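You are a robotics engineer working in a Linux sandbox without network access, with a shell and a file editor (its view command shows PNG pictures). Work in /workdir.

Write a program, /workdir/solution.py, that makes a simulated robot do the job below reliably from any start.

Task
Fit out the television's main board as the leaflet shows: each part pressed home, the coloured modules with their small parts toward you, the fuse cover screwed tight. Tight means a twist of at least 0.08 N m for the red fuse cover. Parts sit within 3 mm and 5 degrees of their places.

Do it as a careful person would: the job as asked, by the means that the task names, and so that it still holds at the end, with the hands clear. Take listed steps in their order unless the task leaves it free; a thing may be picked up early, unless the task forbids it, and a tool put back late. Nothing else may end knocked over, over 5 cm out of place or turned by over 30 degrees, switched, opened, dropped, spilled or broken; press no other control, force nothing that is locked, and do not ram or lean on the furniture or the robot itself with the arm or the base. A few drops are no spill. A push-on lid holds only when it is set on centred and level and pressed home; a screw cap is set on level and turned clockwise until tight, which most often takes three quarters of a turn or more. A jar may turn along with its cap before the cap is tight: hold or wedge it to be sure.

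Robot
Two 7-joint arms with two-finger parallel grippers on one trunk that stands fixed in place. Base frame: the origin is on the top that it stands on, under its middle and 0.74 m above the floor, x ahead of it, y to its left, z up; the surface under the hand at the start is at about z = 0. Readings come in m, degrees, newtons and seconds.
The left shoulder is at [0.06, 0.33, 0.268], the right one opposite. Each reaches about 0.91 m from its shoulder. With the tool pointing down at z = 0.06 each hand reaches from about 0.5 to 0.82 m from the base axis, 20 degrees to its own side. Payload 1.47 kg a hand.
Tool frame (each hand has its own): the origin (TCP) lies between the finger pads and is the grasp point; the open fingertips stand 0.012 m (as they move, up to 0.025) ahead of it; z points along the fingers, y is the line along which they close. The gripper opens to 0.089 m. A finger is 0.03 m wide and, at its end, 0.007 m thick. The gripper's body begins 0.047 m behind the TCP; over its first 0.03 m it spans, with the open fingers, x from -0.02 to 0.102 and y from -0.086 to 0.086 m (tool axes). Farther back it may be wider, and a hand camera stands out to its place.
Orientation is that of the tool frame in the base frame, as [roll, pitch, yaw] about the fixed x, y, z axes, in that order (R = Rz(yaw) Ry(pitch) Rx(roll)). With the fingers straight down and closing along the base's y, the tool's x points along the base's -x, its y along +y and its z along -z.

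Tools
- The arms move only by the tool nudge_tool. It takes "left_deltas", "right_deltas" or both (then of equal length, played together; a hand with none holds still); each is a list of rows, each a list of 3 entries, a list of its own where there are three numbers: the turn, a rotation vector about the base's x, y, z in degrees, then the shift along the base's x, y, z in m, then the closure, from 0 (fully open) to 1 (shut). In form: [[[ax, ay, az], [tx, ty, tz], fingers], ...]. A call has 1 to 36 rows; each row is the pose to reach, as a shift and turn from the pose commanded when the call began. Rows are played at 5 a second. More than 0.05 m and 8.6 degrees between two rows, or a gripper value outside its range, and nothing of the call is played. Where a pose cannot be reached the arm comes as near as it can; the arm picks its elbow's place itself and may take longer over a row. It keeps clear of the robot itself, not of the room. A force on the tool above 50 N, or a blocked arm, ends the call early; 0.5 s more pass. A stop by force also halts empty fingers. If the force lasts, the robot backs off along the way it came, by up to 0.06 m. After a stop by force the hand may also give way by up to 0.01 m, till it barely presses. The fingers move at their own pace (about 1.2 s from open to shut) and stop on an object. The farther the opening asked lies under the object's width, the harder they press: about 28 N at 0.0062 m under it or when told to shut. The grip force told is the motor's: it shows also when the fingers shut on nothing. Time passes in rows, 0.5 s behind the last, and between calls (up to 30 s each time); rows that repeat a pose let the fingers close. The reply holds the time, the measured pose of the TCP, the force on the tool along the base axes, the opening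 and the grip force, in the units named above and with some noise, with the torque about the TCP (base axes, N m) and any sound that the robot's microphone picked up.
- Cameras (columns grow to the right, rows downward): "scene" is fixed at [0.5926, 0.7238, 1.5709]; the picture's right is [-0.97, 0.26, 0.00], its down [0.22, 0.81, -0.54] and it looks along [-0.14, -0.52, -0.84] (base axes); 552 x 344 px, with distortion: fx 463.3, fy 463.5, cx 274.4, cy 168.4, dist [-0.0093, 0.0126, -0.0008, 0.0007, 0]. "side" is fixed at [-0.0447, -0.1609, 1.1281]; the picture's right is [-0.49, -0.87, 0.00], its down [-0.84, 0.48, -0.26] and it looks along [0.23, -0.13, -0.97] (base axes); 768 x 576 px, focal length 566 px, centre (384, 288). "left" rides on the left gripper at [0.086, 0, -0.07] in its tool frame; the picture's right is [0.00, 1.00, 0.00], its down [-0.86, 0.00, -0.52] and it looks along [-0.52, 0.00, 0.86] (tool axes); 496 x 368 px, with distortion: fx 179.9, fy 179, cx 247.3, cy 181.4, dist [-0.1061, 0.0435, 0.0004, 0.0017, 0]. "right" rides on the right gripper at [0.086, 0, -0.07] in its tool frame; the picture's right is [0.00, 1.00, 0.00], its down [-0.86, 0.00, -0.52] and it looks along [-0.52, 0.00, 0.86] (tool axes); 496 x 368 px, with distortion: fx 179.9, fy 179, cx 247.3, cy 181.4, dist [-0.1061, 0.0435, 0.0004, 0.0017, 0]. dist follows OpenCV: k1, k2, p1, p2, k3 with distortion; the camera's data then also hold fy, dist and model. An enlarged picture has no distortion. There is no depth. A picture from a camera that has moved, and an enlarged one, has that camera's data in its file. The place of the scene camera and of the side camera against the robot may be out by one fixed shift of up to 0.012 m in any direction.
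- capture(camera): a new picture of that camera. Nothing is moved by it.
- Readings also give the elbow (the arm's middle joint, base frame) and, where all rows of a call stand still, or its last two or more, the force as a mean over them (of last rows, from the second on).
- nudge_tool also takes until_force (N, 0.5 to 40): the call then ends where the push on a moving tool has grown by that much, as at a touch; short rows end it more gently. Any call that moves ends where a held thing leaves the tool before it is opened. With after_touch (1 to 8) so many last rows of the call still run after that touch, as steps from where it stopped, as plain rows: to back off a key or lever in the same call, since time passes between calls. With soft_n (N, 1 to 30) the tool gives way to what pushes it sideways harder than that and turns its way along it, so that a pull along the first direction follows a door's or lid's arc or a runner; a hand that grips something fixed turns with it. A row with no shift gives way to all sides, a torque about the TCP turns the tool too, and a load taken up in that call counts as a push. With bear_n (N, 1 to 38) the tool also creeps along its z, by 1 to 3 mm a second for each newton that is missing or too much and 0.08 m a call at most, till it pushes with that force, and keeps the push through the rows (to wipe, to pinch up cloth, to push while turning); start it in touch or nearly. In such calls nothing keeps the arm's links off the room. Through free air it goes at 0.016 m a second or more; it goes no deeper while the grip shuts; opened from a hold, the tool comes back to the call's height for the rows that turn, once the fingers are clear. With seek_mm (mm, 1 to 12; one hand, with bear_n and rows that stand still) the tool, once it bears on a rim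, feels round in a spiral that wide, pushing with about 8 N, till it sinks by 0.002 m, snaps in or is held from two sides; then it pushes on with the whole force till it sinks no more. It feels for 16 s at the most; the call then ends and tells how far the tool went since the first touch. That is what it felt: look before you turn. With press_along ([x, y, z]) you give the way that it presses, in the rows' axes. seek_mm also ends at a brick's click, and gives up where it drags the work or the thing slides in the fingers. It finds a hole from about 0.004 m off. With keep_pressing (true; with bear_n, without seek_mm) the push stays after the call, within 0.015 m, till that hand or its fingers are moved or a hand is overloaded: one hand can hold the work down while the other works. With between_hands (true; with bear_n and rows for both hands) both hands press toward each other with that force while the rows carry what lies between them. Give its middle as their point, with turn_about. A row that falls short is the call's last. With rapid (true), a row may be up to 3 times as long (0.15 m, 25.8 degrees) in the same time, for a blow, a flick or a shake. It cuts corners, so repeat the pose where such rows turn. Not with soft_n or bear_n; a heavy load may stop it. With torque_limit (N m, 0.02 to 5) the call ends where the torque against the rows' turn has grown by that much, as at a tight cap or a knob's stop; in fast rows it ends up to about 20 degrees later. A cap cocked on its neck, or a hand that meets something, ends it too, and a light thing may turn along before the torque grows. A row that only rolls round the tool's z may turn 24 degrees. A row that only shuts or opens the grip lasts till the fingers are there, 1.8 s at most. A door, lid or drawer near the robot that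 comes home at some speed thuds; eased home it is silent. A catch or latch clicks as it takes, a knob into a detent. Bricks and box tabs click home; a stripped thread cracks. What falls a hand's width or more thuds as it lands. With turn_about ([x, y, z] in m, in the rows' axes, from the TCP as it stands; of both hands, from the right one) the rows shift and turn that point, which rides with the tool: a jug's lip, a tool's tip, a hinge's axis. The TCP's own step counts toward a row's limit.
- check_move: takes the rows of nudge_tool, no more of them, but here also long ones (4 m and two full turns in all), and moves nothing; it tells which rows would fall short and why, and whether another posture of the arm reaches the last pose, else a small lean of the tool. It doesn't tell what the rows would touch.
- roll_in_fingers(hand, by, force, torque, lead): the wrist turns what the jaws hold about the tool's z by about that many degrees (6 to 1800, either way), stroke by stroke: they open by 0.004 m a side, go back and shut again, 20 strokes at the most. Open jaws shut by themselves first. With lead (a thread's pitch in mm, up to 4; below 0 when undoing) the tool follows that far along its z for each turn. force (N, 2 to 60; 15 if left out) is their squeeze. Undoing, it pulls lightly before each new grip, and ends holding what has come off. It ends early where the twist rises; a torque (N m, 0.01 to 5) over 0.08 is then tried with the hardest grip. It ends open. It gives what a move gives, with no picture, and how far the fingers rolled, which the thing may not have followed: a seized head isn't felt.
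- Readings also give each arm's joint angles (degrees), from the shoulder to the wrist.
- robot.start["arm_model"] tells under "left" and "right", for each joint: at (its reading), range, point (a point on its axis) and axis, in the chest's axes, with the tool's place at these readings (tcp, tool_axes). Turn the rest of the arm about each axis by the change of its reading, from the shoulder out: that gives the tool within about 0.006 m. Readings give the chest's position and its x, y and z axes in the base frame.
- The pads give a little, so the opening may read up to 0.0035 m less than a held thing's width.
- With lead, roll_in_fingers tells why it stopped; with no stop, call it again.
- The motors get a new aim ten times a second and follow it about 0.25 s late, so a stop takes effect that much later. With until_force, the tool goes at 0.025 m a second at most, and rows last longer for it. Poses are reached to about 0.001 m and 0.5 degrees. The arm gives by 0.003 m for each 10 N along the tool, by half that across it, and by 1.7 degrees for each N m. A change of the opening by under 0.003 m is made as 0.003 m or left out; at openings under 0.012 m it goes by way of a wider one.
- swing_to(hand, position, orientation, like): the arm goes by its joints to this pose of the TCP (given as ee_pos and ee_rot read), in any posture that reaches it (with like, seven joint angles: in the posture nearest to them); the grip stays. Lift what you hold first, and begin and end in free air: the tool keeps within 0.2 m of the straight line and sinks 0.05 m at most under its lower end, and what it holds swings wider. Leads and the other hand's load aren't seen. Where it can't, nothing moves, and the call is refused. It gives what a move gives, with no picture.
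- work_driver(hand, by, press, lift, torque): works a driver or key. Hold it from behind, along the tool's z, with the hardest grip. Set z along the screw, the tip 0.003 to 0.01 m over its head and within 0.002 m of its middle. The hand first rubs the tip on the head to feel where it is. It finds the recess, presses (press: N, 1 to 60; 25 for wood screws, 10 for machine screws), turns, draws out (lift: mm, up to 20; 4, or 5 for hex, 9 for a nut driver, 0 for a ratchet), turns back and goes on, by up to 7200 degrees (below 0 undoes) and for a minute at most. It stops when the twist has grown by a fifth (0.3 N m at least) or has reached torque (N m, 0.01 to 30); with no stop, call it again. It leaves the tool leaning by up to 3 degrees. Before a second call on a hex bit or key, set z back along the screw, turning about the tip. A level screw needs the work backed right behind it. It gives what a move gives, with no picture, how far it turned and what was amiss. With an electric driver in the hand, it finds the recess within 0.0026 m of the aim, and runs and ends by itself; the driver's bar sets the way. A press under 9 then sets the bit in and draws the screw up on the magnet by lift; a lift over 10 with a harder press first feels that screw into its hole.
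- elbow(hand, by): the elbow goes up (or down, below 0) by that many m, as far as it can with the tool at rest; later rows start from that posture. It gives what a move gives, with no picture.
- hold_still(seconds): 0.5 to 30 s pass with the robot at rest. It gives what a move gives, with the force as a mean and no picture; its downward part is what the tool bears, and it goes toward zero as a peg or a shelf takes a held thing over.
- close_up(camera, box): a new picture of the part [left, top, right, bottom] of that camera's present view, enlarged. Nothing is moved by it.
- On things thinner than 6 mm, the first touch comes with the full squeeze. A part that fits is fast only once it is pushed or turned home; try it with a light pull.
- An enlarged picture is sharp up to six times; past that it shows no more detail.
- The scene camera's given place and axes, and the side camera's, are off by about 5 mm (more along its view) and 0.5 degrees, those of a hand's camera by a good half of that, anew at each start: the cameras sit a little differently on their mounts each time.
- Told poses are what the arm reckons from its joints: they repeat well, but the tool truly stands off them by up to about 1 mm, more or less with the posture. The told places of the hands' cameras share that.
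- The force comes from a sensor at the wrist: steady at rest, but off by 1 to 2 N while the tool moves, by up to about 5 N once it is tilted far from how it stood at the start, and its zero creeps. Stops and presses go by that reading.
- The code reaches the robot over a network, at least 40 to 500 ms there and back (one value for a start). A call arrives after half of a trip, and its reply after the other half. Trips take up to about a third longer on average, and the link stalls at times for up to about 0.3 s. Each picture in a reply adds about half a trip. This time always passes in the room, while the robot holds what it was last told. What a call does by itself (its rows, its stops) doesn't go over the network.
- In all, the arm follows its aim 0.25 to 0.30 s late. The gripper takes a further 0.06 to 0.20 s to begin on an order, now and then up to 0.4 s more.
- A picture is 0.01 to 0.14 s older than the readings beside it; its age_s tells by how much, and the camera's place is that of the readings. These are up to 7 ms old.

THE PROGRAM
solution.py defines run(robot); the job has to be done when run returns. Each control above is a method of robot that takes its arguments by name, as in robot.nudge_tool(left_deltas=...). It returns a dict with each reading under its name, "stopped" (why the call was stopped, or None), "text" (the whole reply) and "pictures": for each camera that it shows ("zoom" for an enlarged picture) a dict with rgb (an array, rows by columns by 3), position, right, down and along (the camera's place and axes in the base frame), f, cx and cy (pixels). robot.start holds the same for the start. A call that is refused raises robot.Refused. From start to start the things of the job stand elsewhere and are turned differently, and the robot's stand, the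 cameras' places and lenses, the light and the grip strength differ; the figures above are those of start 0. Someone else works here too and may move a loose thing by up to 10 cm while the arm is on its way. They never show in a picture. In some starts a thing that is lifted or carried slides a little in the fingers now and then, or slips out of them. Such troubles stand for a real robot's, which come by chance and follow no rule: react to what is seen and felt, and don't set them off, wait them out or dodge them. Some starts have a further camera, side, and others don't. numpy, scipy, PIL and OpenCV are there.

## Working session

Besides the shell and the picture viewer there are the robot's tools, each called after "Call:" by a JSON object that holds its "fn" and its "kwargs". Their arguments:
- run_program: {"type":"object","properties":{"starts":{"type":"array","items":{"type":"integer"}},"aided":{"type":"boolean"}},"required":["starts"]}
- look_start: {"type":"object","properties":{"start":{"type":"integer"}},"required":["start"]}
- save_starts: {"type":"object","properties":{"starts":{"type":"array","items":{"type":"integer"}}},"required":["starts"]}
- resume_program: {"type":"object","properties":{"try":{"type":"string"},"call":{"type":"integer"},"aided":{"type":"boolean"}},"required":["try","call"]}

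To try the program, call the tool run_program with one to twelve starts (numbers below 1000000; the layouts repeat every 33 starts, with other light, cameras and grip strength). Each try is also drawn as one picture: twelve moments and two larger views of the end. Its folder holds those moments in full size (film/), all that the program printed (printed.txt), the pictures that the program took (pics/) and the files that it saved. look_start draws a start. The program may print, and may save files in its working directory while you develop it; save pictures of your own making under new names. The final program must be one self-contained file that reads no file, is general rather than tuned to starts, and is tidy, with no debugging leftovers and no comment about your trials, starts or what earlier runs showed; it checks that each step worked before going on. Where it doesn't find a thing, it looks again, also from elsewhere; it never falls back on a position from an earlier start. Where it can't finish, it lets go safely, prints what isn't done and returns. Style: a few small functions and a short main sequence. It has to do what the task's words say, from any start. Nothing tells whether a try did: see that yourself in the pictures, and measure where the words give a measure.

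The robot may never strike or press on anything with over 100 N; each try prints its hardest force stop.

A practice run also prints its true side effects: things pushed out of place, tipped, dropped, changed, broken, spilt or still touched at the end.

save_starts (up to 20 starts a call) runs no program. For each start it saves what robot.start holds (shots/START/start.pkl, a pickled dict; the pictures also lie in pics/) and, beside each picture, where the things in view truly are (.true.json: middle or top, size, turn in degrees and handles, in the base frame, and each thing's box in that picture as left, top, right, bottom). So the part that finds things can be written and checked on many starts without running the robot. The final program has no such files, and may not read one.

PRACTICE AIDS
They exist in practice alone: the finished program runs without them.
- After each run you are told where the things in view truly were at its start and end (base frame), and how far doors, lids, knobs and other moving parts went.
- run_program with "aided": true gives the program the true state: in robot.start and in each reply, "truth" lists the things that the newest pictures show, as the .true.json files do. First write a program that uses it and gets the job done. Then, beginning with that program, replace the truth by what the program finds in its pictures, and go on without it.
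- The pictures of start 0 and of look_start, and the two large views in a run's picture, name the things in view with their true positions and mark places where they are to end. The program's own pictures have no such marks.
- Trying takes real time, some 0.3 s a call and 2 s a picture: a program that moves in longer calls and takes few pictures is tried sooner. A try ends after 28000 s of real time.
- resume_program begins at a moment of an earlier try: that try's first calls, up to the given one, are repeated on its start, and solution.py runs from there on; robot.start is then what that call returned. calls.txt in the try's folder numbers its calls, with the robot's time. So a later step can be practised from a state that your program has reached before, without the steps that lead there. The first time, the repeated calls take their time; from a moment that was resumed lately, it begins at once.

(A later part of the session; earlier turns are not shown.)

```bash
cd /workdir; ls src dev; wc -l src/*; cat src/00_head.py src/10_geometry.py src/15_models.py src/16_palette.py
```

```text
dev:
ba.py
ba2.py
boardviews.pkl
bound.pkl
bound2.pkl
build.py
cal13.pkl
cal13.py
caps.py
carve.pkl
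carve.py
core.py
cover.log
cover.py
edit.py
em.py
fit_board.py
fit_board2.py
fit_leaf.py
fit_left.py
fit_palette.py
fit_parts.py
found13.pkl
harvest.py
hooks.py
keep.py
label0.py
label1.py
label2.py
layouts.png
layouts.py
lib0.py
looks.py
m.png
m2.png
mont.py
old
ortho.py
plot_layouts.py
poses13.pkl
rec.py
room.py
s1.py
s10.py
s11.py
s12.py
s13.py
s2.py
s3.py
s4.py
s5.py
s6.py
s7.py
s8.py
s9.py
t1.py
t10.py
t11.py
t12.py
t13.py
t14.py
t15.py
t16.py
t17.py
t18.py
t19.py
t2.py
t20.py
t21.py
t22.py
t23.py
t24.py
t25.py
t26.py
t27.py
t28.py
t29.py
t3.py
t30.py
t31.py
t32.py
t33.py
t4.py
t5.py
t6.py
t7.py
t8.py
t9.py
tones.pkl

src:
00_head.py
10_geometry.py
15_models.py
16_palette.py
20_arm.py
25_clearance.py
30_vision.py
35_search.py
40_motion.py
50_cell.py
55_survey.py
60_plan.py
70_handle.py
75_fasten.py
80_job.py
90_main.py
   12 src/00_head.py
  161 src/10_geometry.py
  116 src/15_models.py
   19 src/16_palette.py
  121 src/20_arm.py
  126 src/25_clearance.py
  177 src/30_vision.py
  162 src/35_search.py
  111 src/40_motion.py
  119 src/50_cell.py
  126 src/55_survey.py
  192 src/60_plan.py
  101 src/70_handle.py
  113 src/75_fasten.py
   71 src/80_job.py
   13 src/90_main.py
 1740 total
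"""Fit out the television's main board in the leaflet's order."""
import itertools
import math
from contextlib import suppress
from dataclasses import dataclass
from functools import cache, cached_property

import cv2
import numpy as np
from scipy.optimize import least_squares
from scipy.sparse.csgraph import dijkstra
from scipy.spatial.transform import Rotation
# ---------------------------------------------------------------- poses and solids

MM = 0.001
X, Y, Z = np.eye(3)


def unit(v):
    return v / np.maximum(np.linalg.norm(v, axis=-1, keepdims=True), 1e-12)


def pose(at=(0, 0, 0), axes=np.eye(3)):
    out = np.eye(4)
    out[:3, :3], out[:3, 3] = axes, at
    return out


def turn(axis, degrees):
    return pose(axes=Rotation.from_rotvec(np.radians(degrees) * np.asarray(axis)).as_matrix())


def inverse(T):
    return pose(-T[:3, :3].T @ T[:3, 3], T[:3, :3].T)


def apply(T, points):
    return np.asarray(points) @ T[:3, :3].T + T[:3, 3]


def displaced(T, step):
    """T shifted by step[:3] and turned about its own origin by the rotation vector step[3:], in outer axes."""
    return pose(T[:3, 3] + step[:3], Rotation.from_rotvec(step[3:]).as_matrix() @ T[:3, :3])


def step_between(A, B):
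    return np.r_[B[:3, 3] - A[:3, 3], Rotation.from_matrix(B[:3, :3] @ A[:3, :3].T).as_rotvec()]


def spread(shift_mm, degrees, axes=np.eye(3), pivot=np.zeros(3)):
    """How far a pose may be out: a column for each of three shifts along the axes and three turns about them."""
    ways = np.block([[axes, np.cross(pivot, axes.T).T], [0 * axes, axes]])
    return ways * (np.r_[np.ones(3) * shift_mm * MM, np.radians(np.ones(3) * degrees)] + 1e-6)


def angle(a, b):
    """Degrees between unit vectors."""
    return np.degrees(np.arccos(np.clip((a * b).sum(-1), -1, 1)))


def lattice(xs, ys, zs=(0.0,)):
    return np.array(list(itertools.product(xs, ys, zs)))


def around(centre, radius):
    """Points all round the centre."""
    return centre + radius * unit(lattice(*[(-1, 0, 1)] * 3))


class Solid:
    """A convex body between two polygons (mm), with its faces for ray casting and its edges for matching."""

    def __init__(self, colour, low, high, bevel=0.0, smooth=False):
        self.colour, self.bevel, self.smooth = colour, bevel * MM, smooth
        low, high = np.array(low, float) * MM, np.array(high, float) * MM
        self.corners = np.vstack([low, high])
        self.middle = (self.corners.min(0) + self.corners.max(0)) / 2
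        self.half = np.ptp(self.corners, axis=0) / 2
        n = len(low)
        sides = unit(np.cross(np.roll(low, -1, 0) - low, high - low))
        lid = unit(np.cross(low[1] - low[0], low[2] - low[1]))
        self.normals = np.vstack([sides, -lid, lid])
        self.offsets = (self.normals * np.vstack([low, low[0], high[0]])).sum(1)
        rows = []
        for i in range(n):
            j = (i + 1) % n
            for a, b, face, soft in ((low[i], low[j], -lid, 0), (high[i], high[j], lid, 0),
                                     (low[i], high[i], sides[i - 1], smooth)):
                count = int(np.clip(np.round(np.linalg.norm(b - a) / (2 * MM)), smooth, 30))
                rows += [np.r_[a + (b - a) * (k + 0.5) / count, unit(b - a), sides[i], face, soft]
                         for k in range(count)]
        self.edges = np.reshape(rows, (-1, 13))

    def shifted(self, by):
        return Solid(self.colour, *np.split(self.corners / MM + by, 2), self.bevel / MM, self.smooth)

    def depth(self, eye, rays):
        """Where each ray enters, in units of its length; inf for a miss."""
        slope = rays @ self.normals.T
        reach = (self.offsets - self.normals @ eye) / np.where(np.abs(slope) < 1e-12, 1e-12, slope)
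        enter = np.where(slope <= -1e-12, reach, -np.inf).max(1)
        leave = np.where(slope > -1e-12, reach, np.inf).min(1)
        return np.where((enter <= leave) & (enter > 0), enter, np.inf)

    def outline(self, eye):
        """Points and directions of the edges that face the eye, and which of them are contours."""
        point, along, one, other, soft = np.split(self.edges, [3, 6, 9, 12], axis=1)
        faces = [((eye - point) * normal).sum(1) > 0 for normal in (one, other)]
        contour = faces[0] != faces[1]
        keep = contour | (faces[0] & (soft[:, 0] == 0))
        outward = unit(np.cross(along, eye - point))
        outward *= np.sign((outward * (one + other)).sum(1, keepdims=True))
        outward = np.where(contour[:, None], outward, unit(one + other))
        core = (one + other) / (1 + (one * other).sum(1, keepdims=True))
        return point[keep], (self.bevel * (outward - core))[keep], along[keep], contour[keep]


def span(extent):
    return (-extent / 2, extent / 2) if np.isscalar(extent) else extent


def block(colour, x, y, z, at=(0, 0), bevel=0.0):
    """A box; each extent is a range, or a size about the middle."""
    (x0, x1), (y0, y1) = np.add(span(x), at[0]), np.add(span(y), at[1])
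    low, high = ([(x0, y0, h), (x1, y0, h), (x1, y1, h), (x0, y1, h)] for h in span(z))
    return Solid(colour, low, high, bevel)


def drum(colour, diameter, z, at=(0, 0), bevel=0.0, top=None):
    """An upright cylinder, or a cone that narrows to the diameter top."""
    angles = np.arange(24) * np.pi / 12
    circle = np.c_[np.cos(angles), np.sin(angles)] * 1.004 / 2
    low, high = (np.c_[circle * d + at, np.full(24, h)] for d, h in zip((diameter, top or diameter), z))
    return Solid(colour, low, high, bevel, smooth=True)


def paint(solid):
    """A patch of colour that has no edges to match."""
    solid.edges = np.empty((0, 13))
    return solid


def cast(bodies, eye, rays):
    """Depth and colour of the first solid on each ray; bodies are (solids, pose) pairs."""
    depth, colour = np.full(len(rays), np.inf), np.full(len(rays), -1)
    lengths = np.linalg.norm(rays, axis=1)
    for solids, T in bodies:
        start, ways = apply(inverse(T), eye), rays @ T[:3, :3]
        for solid in solids:
            to = solid.middle - start
            near = np.flatnonzero(to @ to - (ways @ to / lengths) ** 2 <= solid.half @ solid.half)
            found = solid.depth(start, ways[near])
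            first = found < depth[near]
            depth[near[first]], colour[near[first]] = found[first], solid.colour
    return depth, colour


class Skin:
    """Points spread evenly over what shows of some solids from six sides; each stands for the same area."""

    def __init__(self, solids, count=400):
        corners = np.vstack([solid.corners for solid in solids])
        low, size = corners.min(0), np.ptp(corners, axis=0)
        self.area, rows = 2 * size @ np.roll(size, 1) / count, []
        for normal in (X, Y, Z, -X, -Y, -Z):
            counts = np.where(normal, 1, np.ceil(size / np.sqrt(self.area))).astype(int)
            eye = low + size / 2 + 50 * normal
            rays = low + size * (np.array(list(np.ndindex(*counts))) + 0.5) / counts - eye
            depth, colour = cast([(solids, np.eye(4))], eye, rays)
            hit = np.isfinite(depth)
            rows.append(np.c_[eye + rays[hit] * depth[hit, None], np.tile(normal, (hit.sum(), 1)), colour[hit]])
        self.points, self.normals, colours = np.split(np.vstack(rows), [3, 6], axis=1)
        self.colours = colours[:, 0].astype(int)
# ---------------------------------------------------------------- the parts and the bench, in mm
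# A part's frame lies in the middle of its foot: x across its thickness, y along its width, z up.

WOOD, SLATE, CIRCUIT, PAPER, BLACK, METAL, WHITE, RED, ORANGE, COPPER, YELLOW, GREEN, BLUE, UNKNOWN = range(14)


@dataclass(eq=False)
class Kind:
    name: str
    solids: list
    socket: list
    marks: tuple = ()           # details that tell its ends apart
    seat: float = 29.0          # height of its foot once home
    mouth: float = 37.0         # height of its foot where it first meets the board's fittings
    lean: float = 16.0          # degrees that the tool may lean as it puts the part in
    ways: int = 2               # how many ways round it may go in
    push: float = 38.0          # newtons that it is pressed with at most
    snaps: bool = True          # whether it is heard to go home

    def __post_init__(self):
        corners = np.vstack([solid.corners for solid in self.solids])
        self.middle = Z * corners[:, 2].max() / 2
        self.half = np.abs(corners - self.middle).max(0)
        self.corners, self.radius = corners, np.linalg.norm(corners - self.middle, axis=1).max()
        self.hull = block(UNKNOWN, *(2 * self.half[:2] / MM + 2), (0, 2 * self.half[2] / MM + 1))
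        self.skin = Skin(self.solids)
        self.round = self.ways > 2
        self.bulk = np.prod(2 * self.half / MM) ** (2 / 3)      # about the area of one side, in square mm
        self.spins = np.array([turn(Z, 360 * way / self.ways) for way in range(self.ways)])


@dataclass(eq=False)
class Part:
    kind: Kind
    pose: np.ndarray
    home: bool = False

    @property
    def middle(self):
        return apply(self.pose, self.kind.middle)

    def overlaps(self, other):
        return (np.abs(apply(inverse(other.pose), self.middle) - other.kind.middle) < other.kind.half + 2 * MM).all()


def collar(colour, x, y, wall=2.4, top=37):
    """A socket's frame; the hollow is drawn as a thin lid."""
    return [block(colour, x, y, (29, top)), block(UNKNOWN, x - 2 * wall, y - 2 * wall, (top, top + 0.02))]


def ring(colour, outer, inner, top):
    return [drum(colour, outer, (29, top)), drum(UNKNOWN, inner, (top, top + 0.02))]


def module(name, colour):
    small_parts = paint(block(UNKNOWN, (-0.9, -0.8), 42, (9, 37)))
    return Kind(f"{name} module", [block(colour, 12, 46, (38, 49), bevel=1.2), block(colour, 1.6, 44, (8, 38)),
                                   block(colour, 5, 38, (0, 8), bevel=0.8), small_parts],
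                collar(colour, 11.6, 44, wall=2.7), ways=1)


MODULES = {name: module(name, colour) for name, colour in
           dict(blue=BLUE, yellow=YELLOW, red=RED, white=WHITE, green=GREEN).items()}
FLYBACK = Kind("flyback transformer",
               [drum(BLACK, 32, (7, 47.8)), drum(BLACK, 32, (47.8, 51), top=26), drum(RED, 12, (51, 58)),
                drum(RED, 12, (58, 60), top=8), block(YELLOW, 17, 23, (0, 7), bevel=0.8),
                *(block(BLACK, 10.5, 10, (10, 45.7), at=(0, y), bevel=1.2) for y in (-18, 18))],
               collar(BLACK, 23.6, 29.6))
SINK = Kind("heat sink", [block(METAL, 9, 18, (0, 34)), paint(block(METAL, 3, 31, (0, 34))),
                          *(block(METAL, 18, 1.2, (0, 34), at=(0, y)) for y in (-15.4, -12.2, -9, 9, 12.2, 15.4))],
            [block(METAL, 4.3, 10.2, (29, 48.8))], marks=(block(UNKNOWN, 6.4, 12.4, (-0.05, 0)),), mouth=49)
CAN = Kind("shield can", [block(COPPER, 25.4, 55.4, (0, 55), bevel=0.3)], collar(METAL, 30.4, 60.6, wall=1.9, top=34.2),
           marks=tuple(drum(BLACK, 3.6, (55, 55.05), at=(0, y)) for y in (-13.8, 0, 13.8)),
           mouth=79, push=20, snaps=False)
CAPACITOR = Kind("capacitor", [drum(BLUE, 24.5, (0, 41.8), bevel=1), drum(METAL, 19, (41.8, 42))],
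                 ring(METAL, 32, 25.8, 39), mouth=39, ways=12)
TUNER = Kind("tuner", [block(METAL, 18, 54, (6.5, 46.6), bevel=0.5), block(YELLOW, 7.3, 44.5, (0, 6.5), bevel=0.8)],
             collar(BLACK, 13.6, 51.7))
RELAY = Kind("relay", [block(ORANGE, 17.6, 21.6, (11.5, 35), bevel=1.2), block(BLACK, 18, 22, (7, 11.5), bevel=0.5),
                       block(YELLOW, 11.5, 14.5, (0, 7), bevel=0.8)], collar(BLACK, 17.7, 21.4))
FUSE = Kind("fuse", [drum(WHITE, 6, (6, 26)), *(drum(METAL, 6.3, z, bevel=0.5) for z in ((0, 6), (26, 32)))],
            ring(BLACK, 13.9, 6.7, 48), seat=30, mouth=48, lean=46, ways=12, push=12, snaps=False)
COVER = Kind("fuse cover", [drum(RED, 23.2, (0, 27.5))], [], marks=(drum(UNKNOWN, 15, (-0.05, 0)),),
             seat=41.5, mouth=62, lean=1, ways=12, push=3, snaps=False)
POWER = Kind("power transformer",
             [block(BLACK, 16.3, 44, (7, 45)), block(YELLOW, 35.5, 28.8, (14.4, 37.3), bevel=3),
              block(YELLOW, 20.5, 26.5, (0, 7), bevel=0.8),
              *(block(BLACK, 35.6, 31.5, z) for z in ((7, 8.6), (12.7, 14.4), (37.3, 39.1)))], collar(BLACK, 27.7, 33.7))

# The leaflet's steps, with each socket's place from the middle of the board.
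STEPS = [(MODULES["blue"], (72.6, -8.9)), (MODULES["yellow"], (72.6, 58.3)), (MODULES["red"], (72.6, 125.4)),
         (FLYBACK, (72.6, -128.1)), (SINK, (72.6, -70.0)), (SINK, (5.5, -22.0)),
         (MODULES["white"], (5.5, 45.2)), (MODULES["green"], (5.5, 122.2)), (CAN, (5.5, 45.2)), (CAN, (5.5, 122.2)),
         (CAPACITOR, (5.5, -78.1)), (CAPACITOR, (5.5, -130.2)), (TUNER, (-65.6, 120.1)),
         (RELAY, (-65.6, 54.9)), (RELAY, (-65.6, 7.9)), (FUSE, (-65.6, -45.2)), (COVER, (-65.6, -45.2)),
         (POWER, (-65.6, -118.3))]

FRAME = [block(CIRCUIT, 211, 331, (27, 29)),
         *(block(BLUE, 221, 16.5, (0, 32), at=(0, y), bevel=0.8) for y in (-173.7, 173.7)),
         *(block(BLUE, 221, 16, (0, 27), at=(0, y)) for y in (-158, 158)),
         *(drum(METAL, 16, (32, 36.5), at=(x, y), bevel=0.6) for x in (-98.3, 98.3) for y in (-169.3, 169.3))]
SOCKETS = [solid.shifted((*at, 0)) for kind, at in STEPS for solid in kind.socket]
BOARD = FRAME + SOCKETS
TRAYS = [block(SLATE, (-99.5, 75.3), (237, 418), (0, 6)), block(SLATE, (-99.5, 36), (-416, -238), (0, 6))]
NESTS = [*(block(SLATE, 13, 47, (6, 13.5), at) for at in ((-13, 282), (47, 282), (-13, 368), (47, 368), (-73, 368))),
         *(block(SLATE, 22, 26, (6, 13.5), at=(-72.5, y)) for y in (-268, -325)),
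         block(SLATE, 16, 55, (6, 13.5), at=(-73, 282)), block(SLATE, 28, 33, (6, 13.5), at=(-2, -277)),
         block(SLATE, 32, 37, (6, 13.5), at=(-2, -366.5)), drum(SLATE, 16, (6, 18.5), at=(-73, -385))]
RACKS = [(list(MODULES.values()), [(-13, 282, 7), (47, 282, 7), (-13, 368, 7), (47, 368, 7), (-73, 368, 7)]),
         ([FUSE], [(-73, -385, 6)])]
TABLE = [block(WOOD, (-415, 435), (-575, 1500), (-40, 0))]
SURROUNDS = [block(UNKNOWN, (430, 600), (-700, 1500), (0, 1500)), block(UNKNOWN, (-900, 600), (-700, -570), (0, 1500)),
             block(UNKNOWN, (-130, 170), (505, 1200), (0, 25)), block(UNKNOWN, (140, 435), (650, 1300), (0, 300))]
# The leaflet on its stand, in a frame that leans back as it does.
LEAFLET = [Solid(PAPER, *([(0, y, 0), (168, y, 91), (0, y, 302)] for y in (210, -210)))]
LEAFLET_LEAN = turn(Y, 28.5)
# How each colour looks beside the bench's wood: shades of a mean tone (see View.tones) and its three spreads.
PALETTE = {
    WOOD: [(-0.18, 0.02, 0.02, 0.21, 0.03, 0.03), (0.07, 0.00, 0.01, 0.18, 0.03, 0.03)],
    SLATE: [(-0.44, -0.15, -0.27, 0.23, 0.03, 0.03)],
    CIRCUIT: [(-0.18, 0.14, 0.23, 0.20, 0.03, 0.05), (-0.11, 0.09, 0.11, 0.22, 0.03, 0.05),
              (0.14, 0.02, -0.04, 0.19, 0.03, 0.05), (0.48, -0.08, -0.18, 0.20, 0.04, 0.04)],
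    PAPER: [(-0.46, 0.10, 0.05, 0.21, 0.04, 0.06), (-0.03, -0.02, -0.06, 0.22, 0.03, 0.05),
            (0.33, -0.12, -0.20, 0.29, 0.03, 0.03)],
    BLACK: [(-1.17, 0.00, -0.08, 0.31, 0.06, 0.09), (-0.70, -0.12, -0.24, 0.34, 0.03, 0.04)],
    METAL: [(0.09, -0.12, -0.18, 0.23, 0.03, 0.04), (0.49, -0.15, -0.23, 0.24, 0.03, 0.04)],
    WHITE: [(-0.34, -0.11, -0.17, 0.31, 0.03, 0.04), (0.69, -0.15, -0.23, 0.15, 0.03, 0.03)],
    RED: [(-0.86, 0.78, -0.04, 0.25, 0.15, 0.08), (-0.20, 0.72, -0.19, 0.24, 0.15, 0.04)],
    ORANGE: [(-0.33, 0.42, 0.48, 0.29, 0.03, 0.08), (-0.11, 0.33, 0.24, 0.27, 0.04, 0.08)],
    COPPER: [(-0.62, 0.27, 0.47, 0.16, 0.03, 0.08), (-0.04, 0.13, 0.24, 0.25, 0.04, 0.04),
             (0.56, -0.04, 0.09, 0.16, 0.07, 0.06)],
    YELLOW: [(-0.52, 0.10, 0.70, 0.25, 0.05, 0.27), (0.18, 0.02, 0.52, 0.20, 0.03, 0.12)],
    GREEN: [(-0.10, -0.64, 0.14, 0.34, 0.14, 0.09)],
    BLUE: [(-0.33, -0.36, -0.66, 0.23, 0.03, 0.03), (-0.14, -0.29, -0.58, 0.28, 0.03, 0.04)],
}
```

```bash
cd /workdir; cat src/20_arm.py src/25_clearance.py
```

```text
# ---------------------------------------------------------------- the arms' geometry
# Joint angles are in degrees and in the right arm's sense; lengths are those of an arm stretched upward.

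SHOULDER = {"left": np.array([0.06, 0.33, 0.268]), "right": np.array([0.06, -0.33, 0.268])}
SENSE = {"left": np.array([-1, 1, -1, 1, -1, 1, -1]), "right": np.ones(7)}
ELBOW, WRIST = np.array([0.0525, 0, 0.293]), np.array([-0.025, 0, 0.6355])
TOOL = pose([-0.101, 0, 0.8824], np.diag([-1, -1, 1]))
PIVOTS = np.array([0 * Z, 0 * Z, 0 * Z, ELBOW, WRIST, WRIST, TOOL[:3, 3]])
LOWEST, HIGHEST = np.array([-175, -116, -175, -3, -175, -95, -175]), np.array([175, 118, 175, 181, 175, 178, 175])
DOWN = pose(axes=np.diag([-1, 1, -1]))
CAMERA = pose([0.086, 0, -0.07], np.array([[0, 1, 0], [-0.8555, 0, -0.5178], [-0.5178, 0, 0.8555]]).T)
WIDEST = 88.9 * MM


def beads(a, b, radius):
    """Balls (centre and radius) that fill a capsule given in mm."""
    count = 1 + int(np.ceil(np.linalg.norm(np.subtract(b, a)) / (0.8 * radius)))
    return np.c_[np.linspace(a, b, count), np.full(count, radius)] * MM


LIMBS = [(0, beads((0, 0, -240), (0, 0, -110), 50)), (1, beads((0, 0, -70), (0, 0, 5), 52)),
         (2, beads((0, 65, 0), (0, 65, 110), 50)), (2, beads((0, 0, 130), (0, 0, 200), 48)),
         (3, beads((15, 0, 230), (52, 0, 293), 48)), (4, beads((52, -60, 293), (-25, -50, 390), 46)),
         (4, beads((-25, 0, 400), (-25, 0, 470), 43)), (5, beads((-25, -30, 500), (-25, -60, 530), 33)),
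         (5, beads((-25, -68, 560), (-25, -85, 635), 35)), (6, beads((-25, -55, 635), (-25, 0, 635), 43)),
         (6, beads((-101, 0, 615), (-101, 0, 700), 42))]
LINK_BALLS = np.vstack([balls for _, balls in LIMBS])
LINK_OF = np.concatenate([[link] * len(balls) for link, balls in LIMBS])
BODY_BALLS = np.vstack([beads((0, -14, -105), (0, 14, -105), 38), beads((0, 0, -150), (0, 0, -130), 42),
                        beads((0, -24, -67), (0, 24, -67), 20), beads((-43, 0, -92), (-43, 0, -106), 19),
                        beads((45, 0, -110), (75, 0, -95), 14), beads((89, -4, -74), (89, 4, -74), 22)])


def tip_ahead(opening):
    """How far the fingertips stand ahead of the TCP."""
    return np.sqrt(0.055 ** 2 - (opening / 2 - 0.009) ** 2) - 0.0299


@cache
def finger_balls(opening):
    """Points on both fingers and balls round their knuckles, in the tool frame."""
    inner, tip = opening / 2 / MM, tip_ahead(opening) / MM
    skin = [(x, y, tip - back, 0) for back in (0, 5, 10, 16, 23, 31, 40, 50) for x in (-15.5, -8, 0, 8, 15.5)
            for y in (inner, inner + 7 + 0.44 * back)]
    finger = np.vstack([np.array(skin) * MM, beads((0, inner + 22, tip - 64), (0, 42, -90), 20)])
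    return np.vstack([finger, finger * [1, -1, 1, 1]])


def hand_balls(opening, load=np.empty((0, 3))):
    """The gripper and the points of what it holds, in the tool frame."""
    return np.vstack([BODY_BALLS, finger_balls(opening), np.c_[load, np.zeros(len(load))]])


def spin(axis, degrees):
    cross = np.cross(np.eye(3), axis)
    angle = np.radians(degrees)[..., None, None]
    return np.eye(3) + np.sin(angle) * cross + (1 - np.cos(angle)) * (cross @ cross)


def links(side, joints):
    """How each link is displaced from the stretched arm, for rows of joint angles."""
    out = np.tile(pose(SHOULDER[side]), (len(joints), 8, 1, 1))
    for j, pivot in enumerate(PIVOTS):
        R, before = spin(Y if j % 2 else Z, joints[:, j]), out[:, j, :3, :3]
        out[:, j + 1, :3, :3] = before @ R
        out[:, j + 1, :3, 3] = out[:, j, :3, 3] + (before @ (pivot - R @ pivot)[..., None])[..., 0]
    return out


def tool_pose(side, joints):
    return links(side, joints[None])[0, 7] @ TOOL


def arm_balls(side, joints, hand):
    """Centres of the links' balls and then of the hand's (given in the tool frame), for rows of joint angles."""
    local = np.vstack([LINK_BALLS[:, :3] * [1, SENSE[side][0], 1], apply(TOOL, hand[:, :3])])
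    frames = links(side, joints)[:, np.r_[LINK_OF, np.full(len(hand), 7)], :3]
    return np.einsum("nbij,bj->nbi", frames[..., :3], local) + frames[..., 3]


def postures(side, T):
    """Joint angles that reach the tool pose T: a row for each branch and angle of the last joint, NaN if none."""
    q7 = np.repeat(np.arange(-168.0, 169, 4), 2)
    R6 = T[:3, :3] @ TOOL[:3, :3].T @ spin(Z, -q7)
    seen = (SHOULDER[side] - T[:3, 3]) @ R6 - (WRIST - TOOL[:3, 3])
    forearm = WRIST - ELBOW
    with np.errstate(invalid="ignore"):
        bend = np.arccos(((seen ** 2).sum(1) - ELBOW @ ELBOW - forearm @ forearm)
                         / (2 * np.linalg.norm(ELBOW) * np.linalg.norm(forearm)))
        q4 = np.degrees(bend + np.arctan2(*ELBOW[::2]) - np.arctan2(*forearm[::2]))
        wanted = -spin(Y, -q4) @ ELBOW - forearm
        q6 = np.degrees(np.resize([1, -1], len(q7)) * np.arccos(wanted[:, 2] / np.hypot(seen[:, 0], seen[:, 2]))
                        - np.arctan2(seen[:, 0], seen[:, 2]))
    tipped = (spin(Y, q6) @ seen[..., None])[..., 0]
    q5 = np.degrees(np.arctan2(0, wanted[:, 0]) - np.arctan2(tipped[:, 1], tipped[:, 0]))
    R3 = R6 @ (spin(Y, q4) @ spin(Z, q5) @ spin(Y, q6)).transpose(0, 2, 1)
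    shoulder = np.degrees(np.c_[np.arctan2(R3[:, 1, 2], R3[:, 0, 2]), np.arccos(np.clip(R3[:, 2, 2], -1, 1)),
                                np.arctan2(R3[:, 2, 1], -R3[:, 2, 0])])
    rest = np.c_[q4, q5, q6, q7]
    joints = np.vstack([np.c_[shoulder, rest], np.c_[shoulder * [1, -1, 1] + [180, 0, 180], rest]])
    joints = (joints + 180) % 360 - 180
    joints[~((joints > LOWEST + 4) & (joints < HIGHEST - 4)).all(1)] = np.nan
    return joints


def casing(balls):
    return block(UNKNOWN, *np.c_[(balls[:, :3] - balls[:, 3:]).min(0), (balls[:, :3] + balls[:, 3:]).max(0)] / MM)


LIMB_SOLIDS = {side: [casing(balls * [1, sense[0], 1, 1]) for _, balls in LIMBS] for side, sense in SENSE.items()}
PALM = block(UNKNOWN, 42, 172, (-160, -47))


def limbs(side, joints, tcp, opening):
    """The arm and its hand as bodies that may hide things."""
    inner, tip = opening / 2 / MM, tip_ahead(opening) / MM
    finger = Solid(UNKNOWN, *([(-16, inner, z), (16, inner, z), (16, inner + thick, z), (-16, inner + thick, z)]
                              for z, thick in ((tip - 75, 42), (tip + 1, 8))))
    frames = links(side, joints[None])[0]
    return [([finger, PALM], tcp), ([finger], tcp @ turn(Z, 180)),
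            *(([solid], frames[link]) for solid, (link, _) in zip(LIMB_SOLIDS[side], LIMBS))]
# ---------------------------------------------------------------- keeping clear

FAR, SAFE, LINK_MARGIN, ARMS_APART = 40 * MM, 12 * MM, 8 * MM, 14 * MM
LEVER = np.radians([0.65, 0.65, 0.5, 0.55, 0.3, 0.28, 0.12])        # about how far a degree moves the hand
PARKED = np.array([0.0, -20, 0, 68, 0, 122, 0])
EASY = np.array([90, 70, 90, 150, 175, 175, 175])
STAND = [drum(UNKNOWN, 100, (0, 78)), block(UNKNOWN, (-105, 78), 66, (72, 135)),
         block(UNKNOWN, (-260, 20), 220, (780, 1300)),
         *(solid for y in (-330, 330) for solid in (drum(UNKNOWN, 128, (0, 12), at=(60, y)),
                                                    block(UNKNOWN, (-40, 60), 60, (0, 55), at=(0, y))))]
MAST = beads((-12, 0, 140), (-190, 0, 800), 38)
OPEN_HAND = hand_balls(WIDEST)
# The robot keeps its hands, which it takes for open ones, this far from the feet of its arms.
KEEP_OUT = np.vstack([balls for y in (-330, 330)
                      for balls in (beads((76, y, 54), (59, y, 139), 63), beads((60, y, 150), (60, y, 270), 55))])


class Obstacles:
    """Boxes round the solids of (solids, pose) bodies, and balls."""

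    def __init__(self, bodies, balls):
        boxes = [(T @ pose(solid.middle), solid.half, 0.0) for solids, T in bodies for solid in solids]
        boxes += [(pose(ball[:3]), np.zeros(3), ball[3]) for ball in balls]
        frames, self.half, self.radius = (np.array(column) for column in zip(*boxes))
        self.middle, self.axes = frames[:, :3, 3], frames[:, :3, :3]
        extent = (np.abs(self.axes) @ self.half[..., None])[..., 0] + self.radius[:, None] + FAR
        self.low, self.high = self.middle - extent, self.middle + extent

    def gaps(self, centres, radii):
        """The least clearance of each row of balls, FAR at most."""
        centres = np.ascontiguousarray(centres.transpose(0, 2, 1))
        low, high = (centres - radii).min(2), (centres + radii).max(2)
        row, box = np.nonzero(((low[:, None] < self.high) & (high[:, None] > self.low)).all(2))
        local = self.axes[box].transpose(0, 2, 1) @ (centres[row] - self.middle[box, :, None])
        out = np.abs(local) - self.half[box, :, None]
        distance = np.sqrt((np.maximum(out, 0) ** 2).sum(1)) + np.minimum(out.max(1), 0)
        gaps = np.full(len(centres), FAR)
        np.minimum.at(gaps, row, (distance - radii).min(1) - self.radius[box])
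        return gaps

    def hand_gaps(self, poses, hand):
        poses = np.asarray(poses)
        return np.minimum(*(self.gaps(balls[:, :3] @ poses[:, :3, :3].transpose(0, 2, 1) + poses[:, None, :3, 3], balls[:, 3])
                            for balls in (hand[hand[:, 3] > 0], hand[hand[:, 3] == 0])))

    def link_gaps(self, side, joints, hand):
        """Clearance of the links from these obstacles, and of the links and the hand from one another."""
        hand = hand[(hand[:, 3] > 0) | (np.arange(len(hand)) % 9 == 0)]
        centres = arm_balls(side, joints, hand)
        radii, link = np.r_[LINK_BALLS[:, 3], hand[:, 3]], np.r_[LINK_OF, np.full(len(hand), 7)]
        a, b = np.nonzero((link - link[:, None] >= 3) | ((link == 7) & (link[:, None] == 5)))
        room = radii[a] + radii[b] + 14 * MM * (link[a] < 5)
        own = (np.linalg.norm(centres[:, a] - centres[:, b], axis=2) - room).min(1)
        limbs = (link >= 2) & (link < 7)
        return np.minimum(own, self.gaps(centres[:, limbs], radii[limbs] + LINK_MARGIN))

    def arm_gaps(self, side, joints, hand):
        tools = links(side, joints)[:, 7] @ TOOL
        return np.min([self.link_gaps(side, joints, hand), self.hand_gaps(tools, hand),
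                       ARM_FEET.hand_gaps(tools, OPEN_HAND)], axis=0)


ARM_FEET = Obstacles([], KEEP_OUT)


def stride(a, b):
    return np.linalg.norm((b - a) * LEVER, axis=-1)


def find_way(side, start, goal, hand, obstacles, rng, detour=False):
    """Postures to pass through from start to goal with straight moves of the joints, or None."""
    def gaps(joints):
        return obstacles.arm_gaps(side, joints, hand)

    def free(a, b):
        line = np.linspace(a, b, 3 + int(stride(a, b) / (12 * MM)))
        need = np.minimum(SAFE, np.minimum(*(gap - 2 * MM + 0.1 * stride(end, line) for end, gap in ends)))
        return all((gaps(line[part]) >= need[part]).all() for part in np.s_[::4, :])

    ends = list(zip((start, goal), gaps(np.array([start, goal]))))
    if not detour and free(start, goal):
        return [goal]
    for scatter in (20, 35, 55):
        share = rng.choice([0, 0.25, 0.5, 0.75, 1], (160, 1))
        raised = rng.random((160, 1)) * scatter / 55
        nodes = (start + share * (goal - start)) * (1 - raised) + raised * PARKED
        nodes = np.clip(nodes + rng.normal(size=nodes.shape) * scatter * 0.6, LOWEST + 8, HIGHEST - 8)
        nodes = nodes[(nodes[:, 1] > -55) & ((links(side, nodes)[:, 7] @ TOOL)[:, 0, 3] > 0.15)]
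        nodes = np.vstack([start, goal, nodes[gaps(nodes) > 2 * SAFE][:60]])
        length, checked = stride(nodes[:, None], nodes) + 0.1, set()
        length[:2, :2] = 0
        for _ in range(80):
            before = dijkstra(length, indices=1, return_predecessors=True)[1]
            way = [0]
            while way[-1] > 1 or len(way) == 1:
                way.append(before[way[-1]])
            if way[-1] < 0:
                break
            for a, b in zip(way, way[1:]):
                if (a, b) not in checked and not free(nodes[a], nodes[b]):
                    length[a, b] = length[b, a] = 0
                    break
                checked.add((a, b))
            else:
                return list(nodes[way[1:]])
    return None


def reachable(side, poses, hand, obstacles, near):
    """The best posture for moving straight through the tool poses: (cost, joints at the first), or None."""
    room = ARM_FEET.hand_gaps(poses, OPEN_HAND).min()
    if room < 1 * MM:
        return None
    rows = np.array([postures(side, T) for T in poses])
    rows = rows[:, (rows[..., 5] > 10).all(0) & (stride(rows[:-1], rows[1:]) < 0.3).all(0)]
    slack = np.minimum(rows - LOWEST, HIGHEST - rows).min((0, 2))
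    elbows = links(side, rows[-1])[:, 3, 2] @ np.r_[ELBOW, 1]
    cost = (0.5 * stride(near, rows[0]) + 0.02 * np.maximum(20 - slack, 0) + 2 * (0.56 - elbows)
            + 0.01 * np.maximum(45 - rows[..., 3].min(0), 0) + 0.01 * np.maximum(np.abs(rows[0]) - EASY, 0).sum(1))
    for some in np.split(np.argsort(cost), [6]):
        if len(some):
            gap = np.min([obstacles.link_gaps(side, joints[some], hand) for joints in rows], 0)
            total = np.where(gap < 4 * MM, np.inf, cost[some] + 15 * np.maximum(0.025 - gap, 0))
            if total.min() < np.inf:
                return total.min() + 60 * max(0, 0.02 - room), rows[0, some[total.argmin()]]
    return None
```

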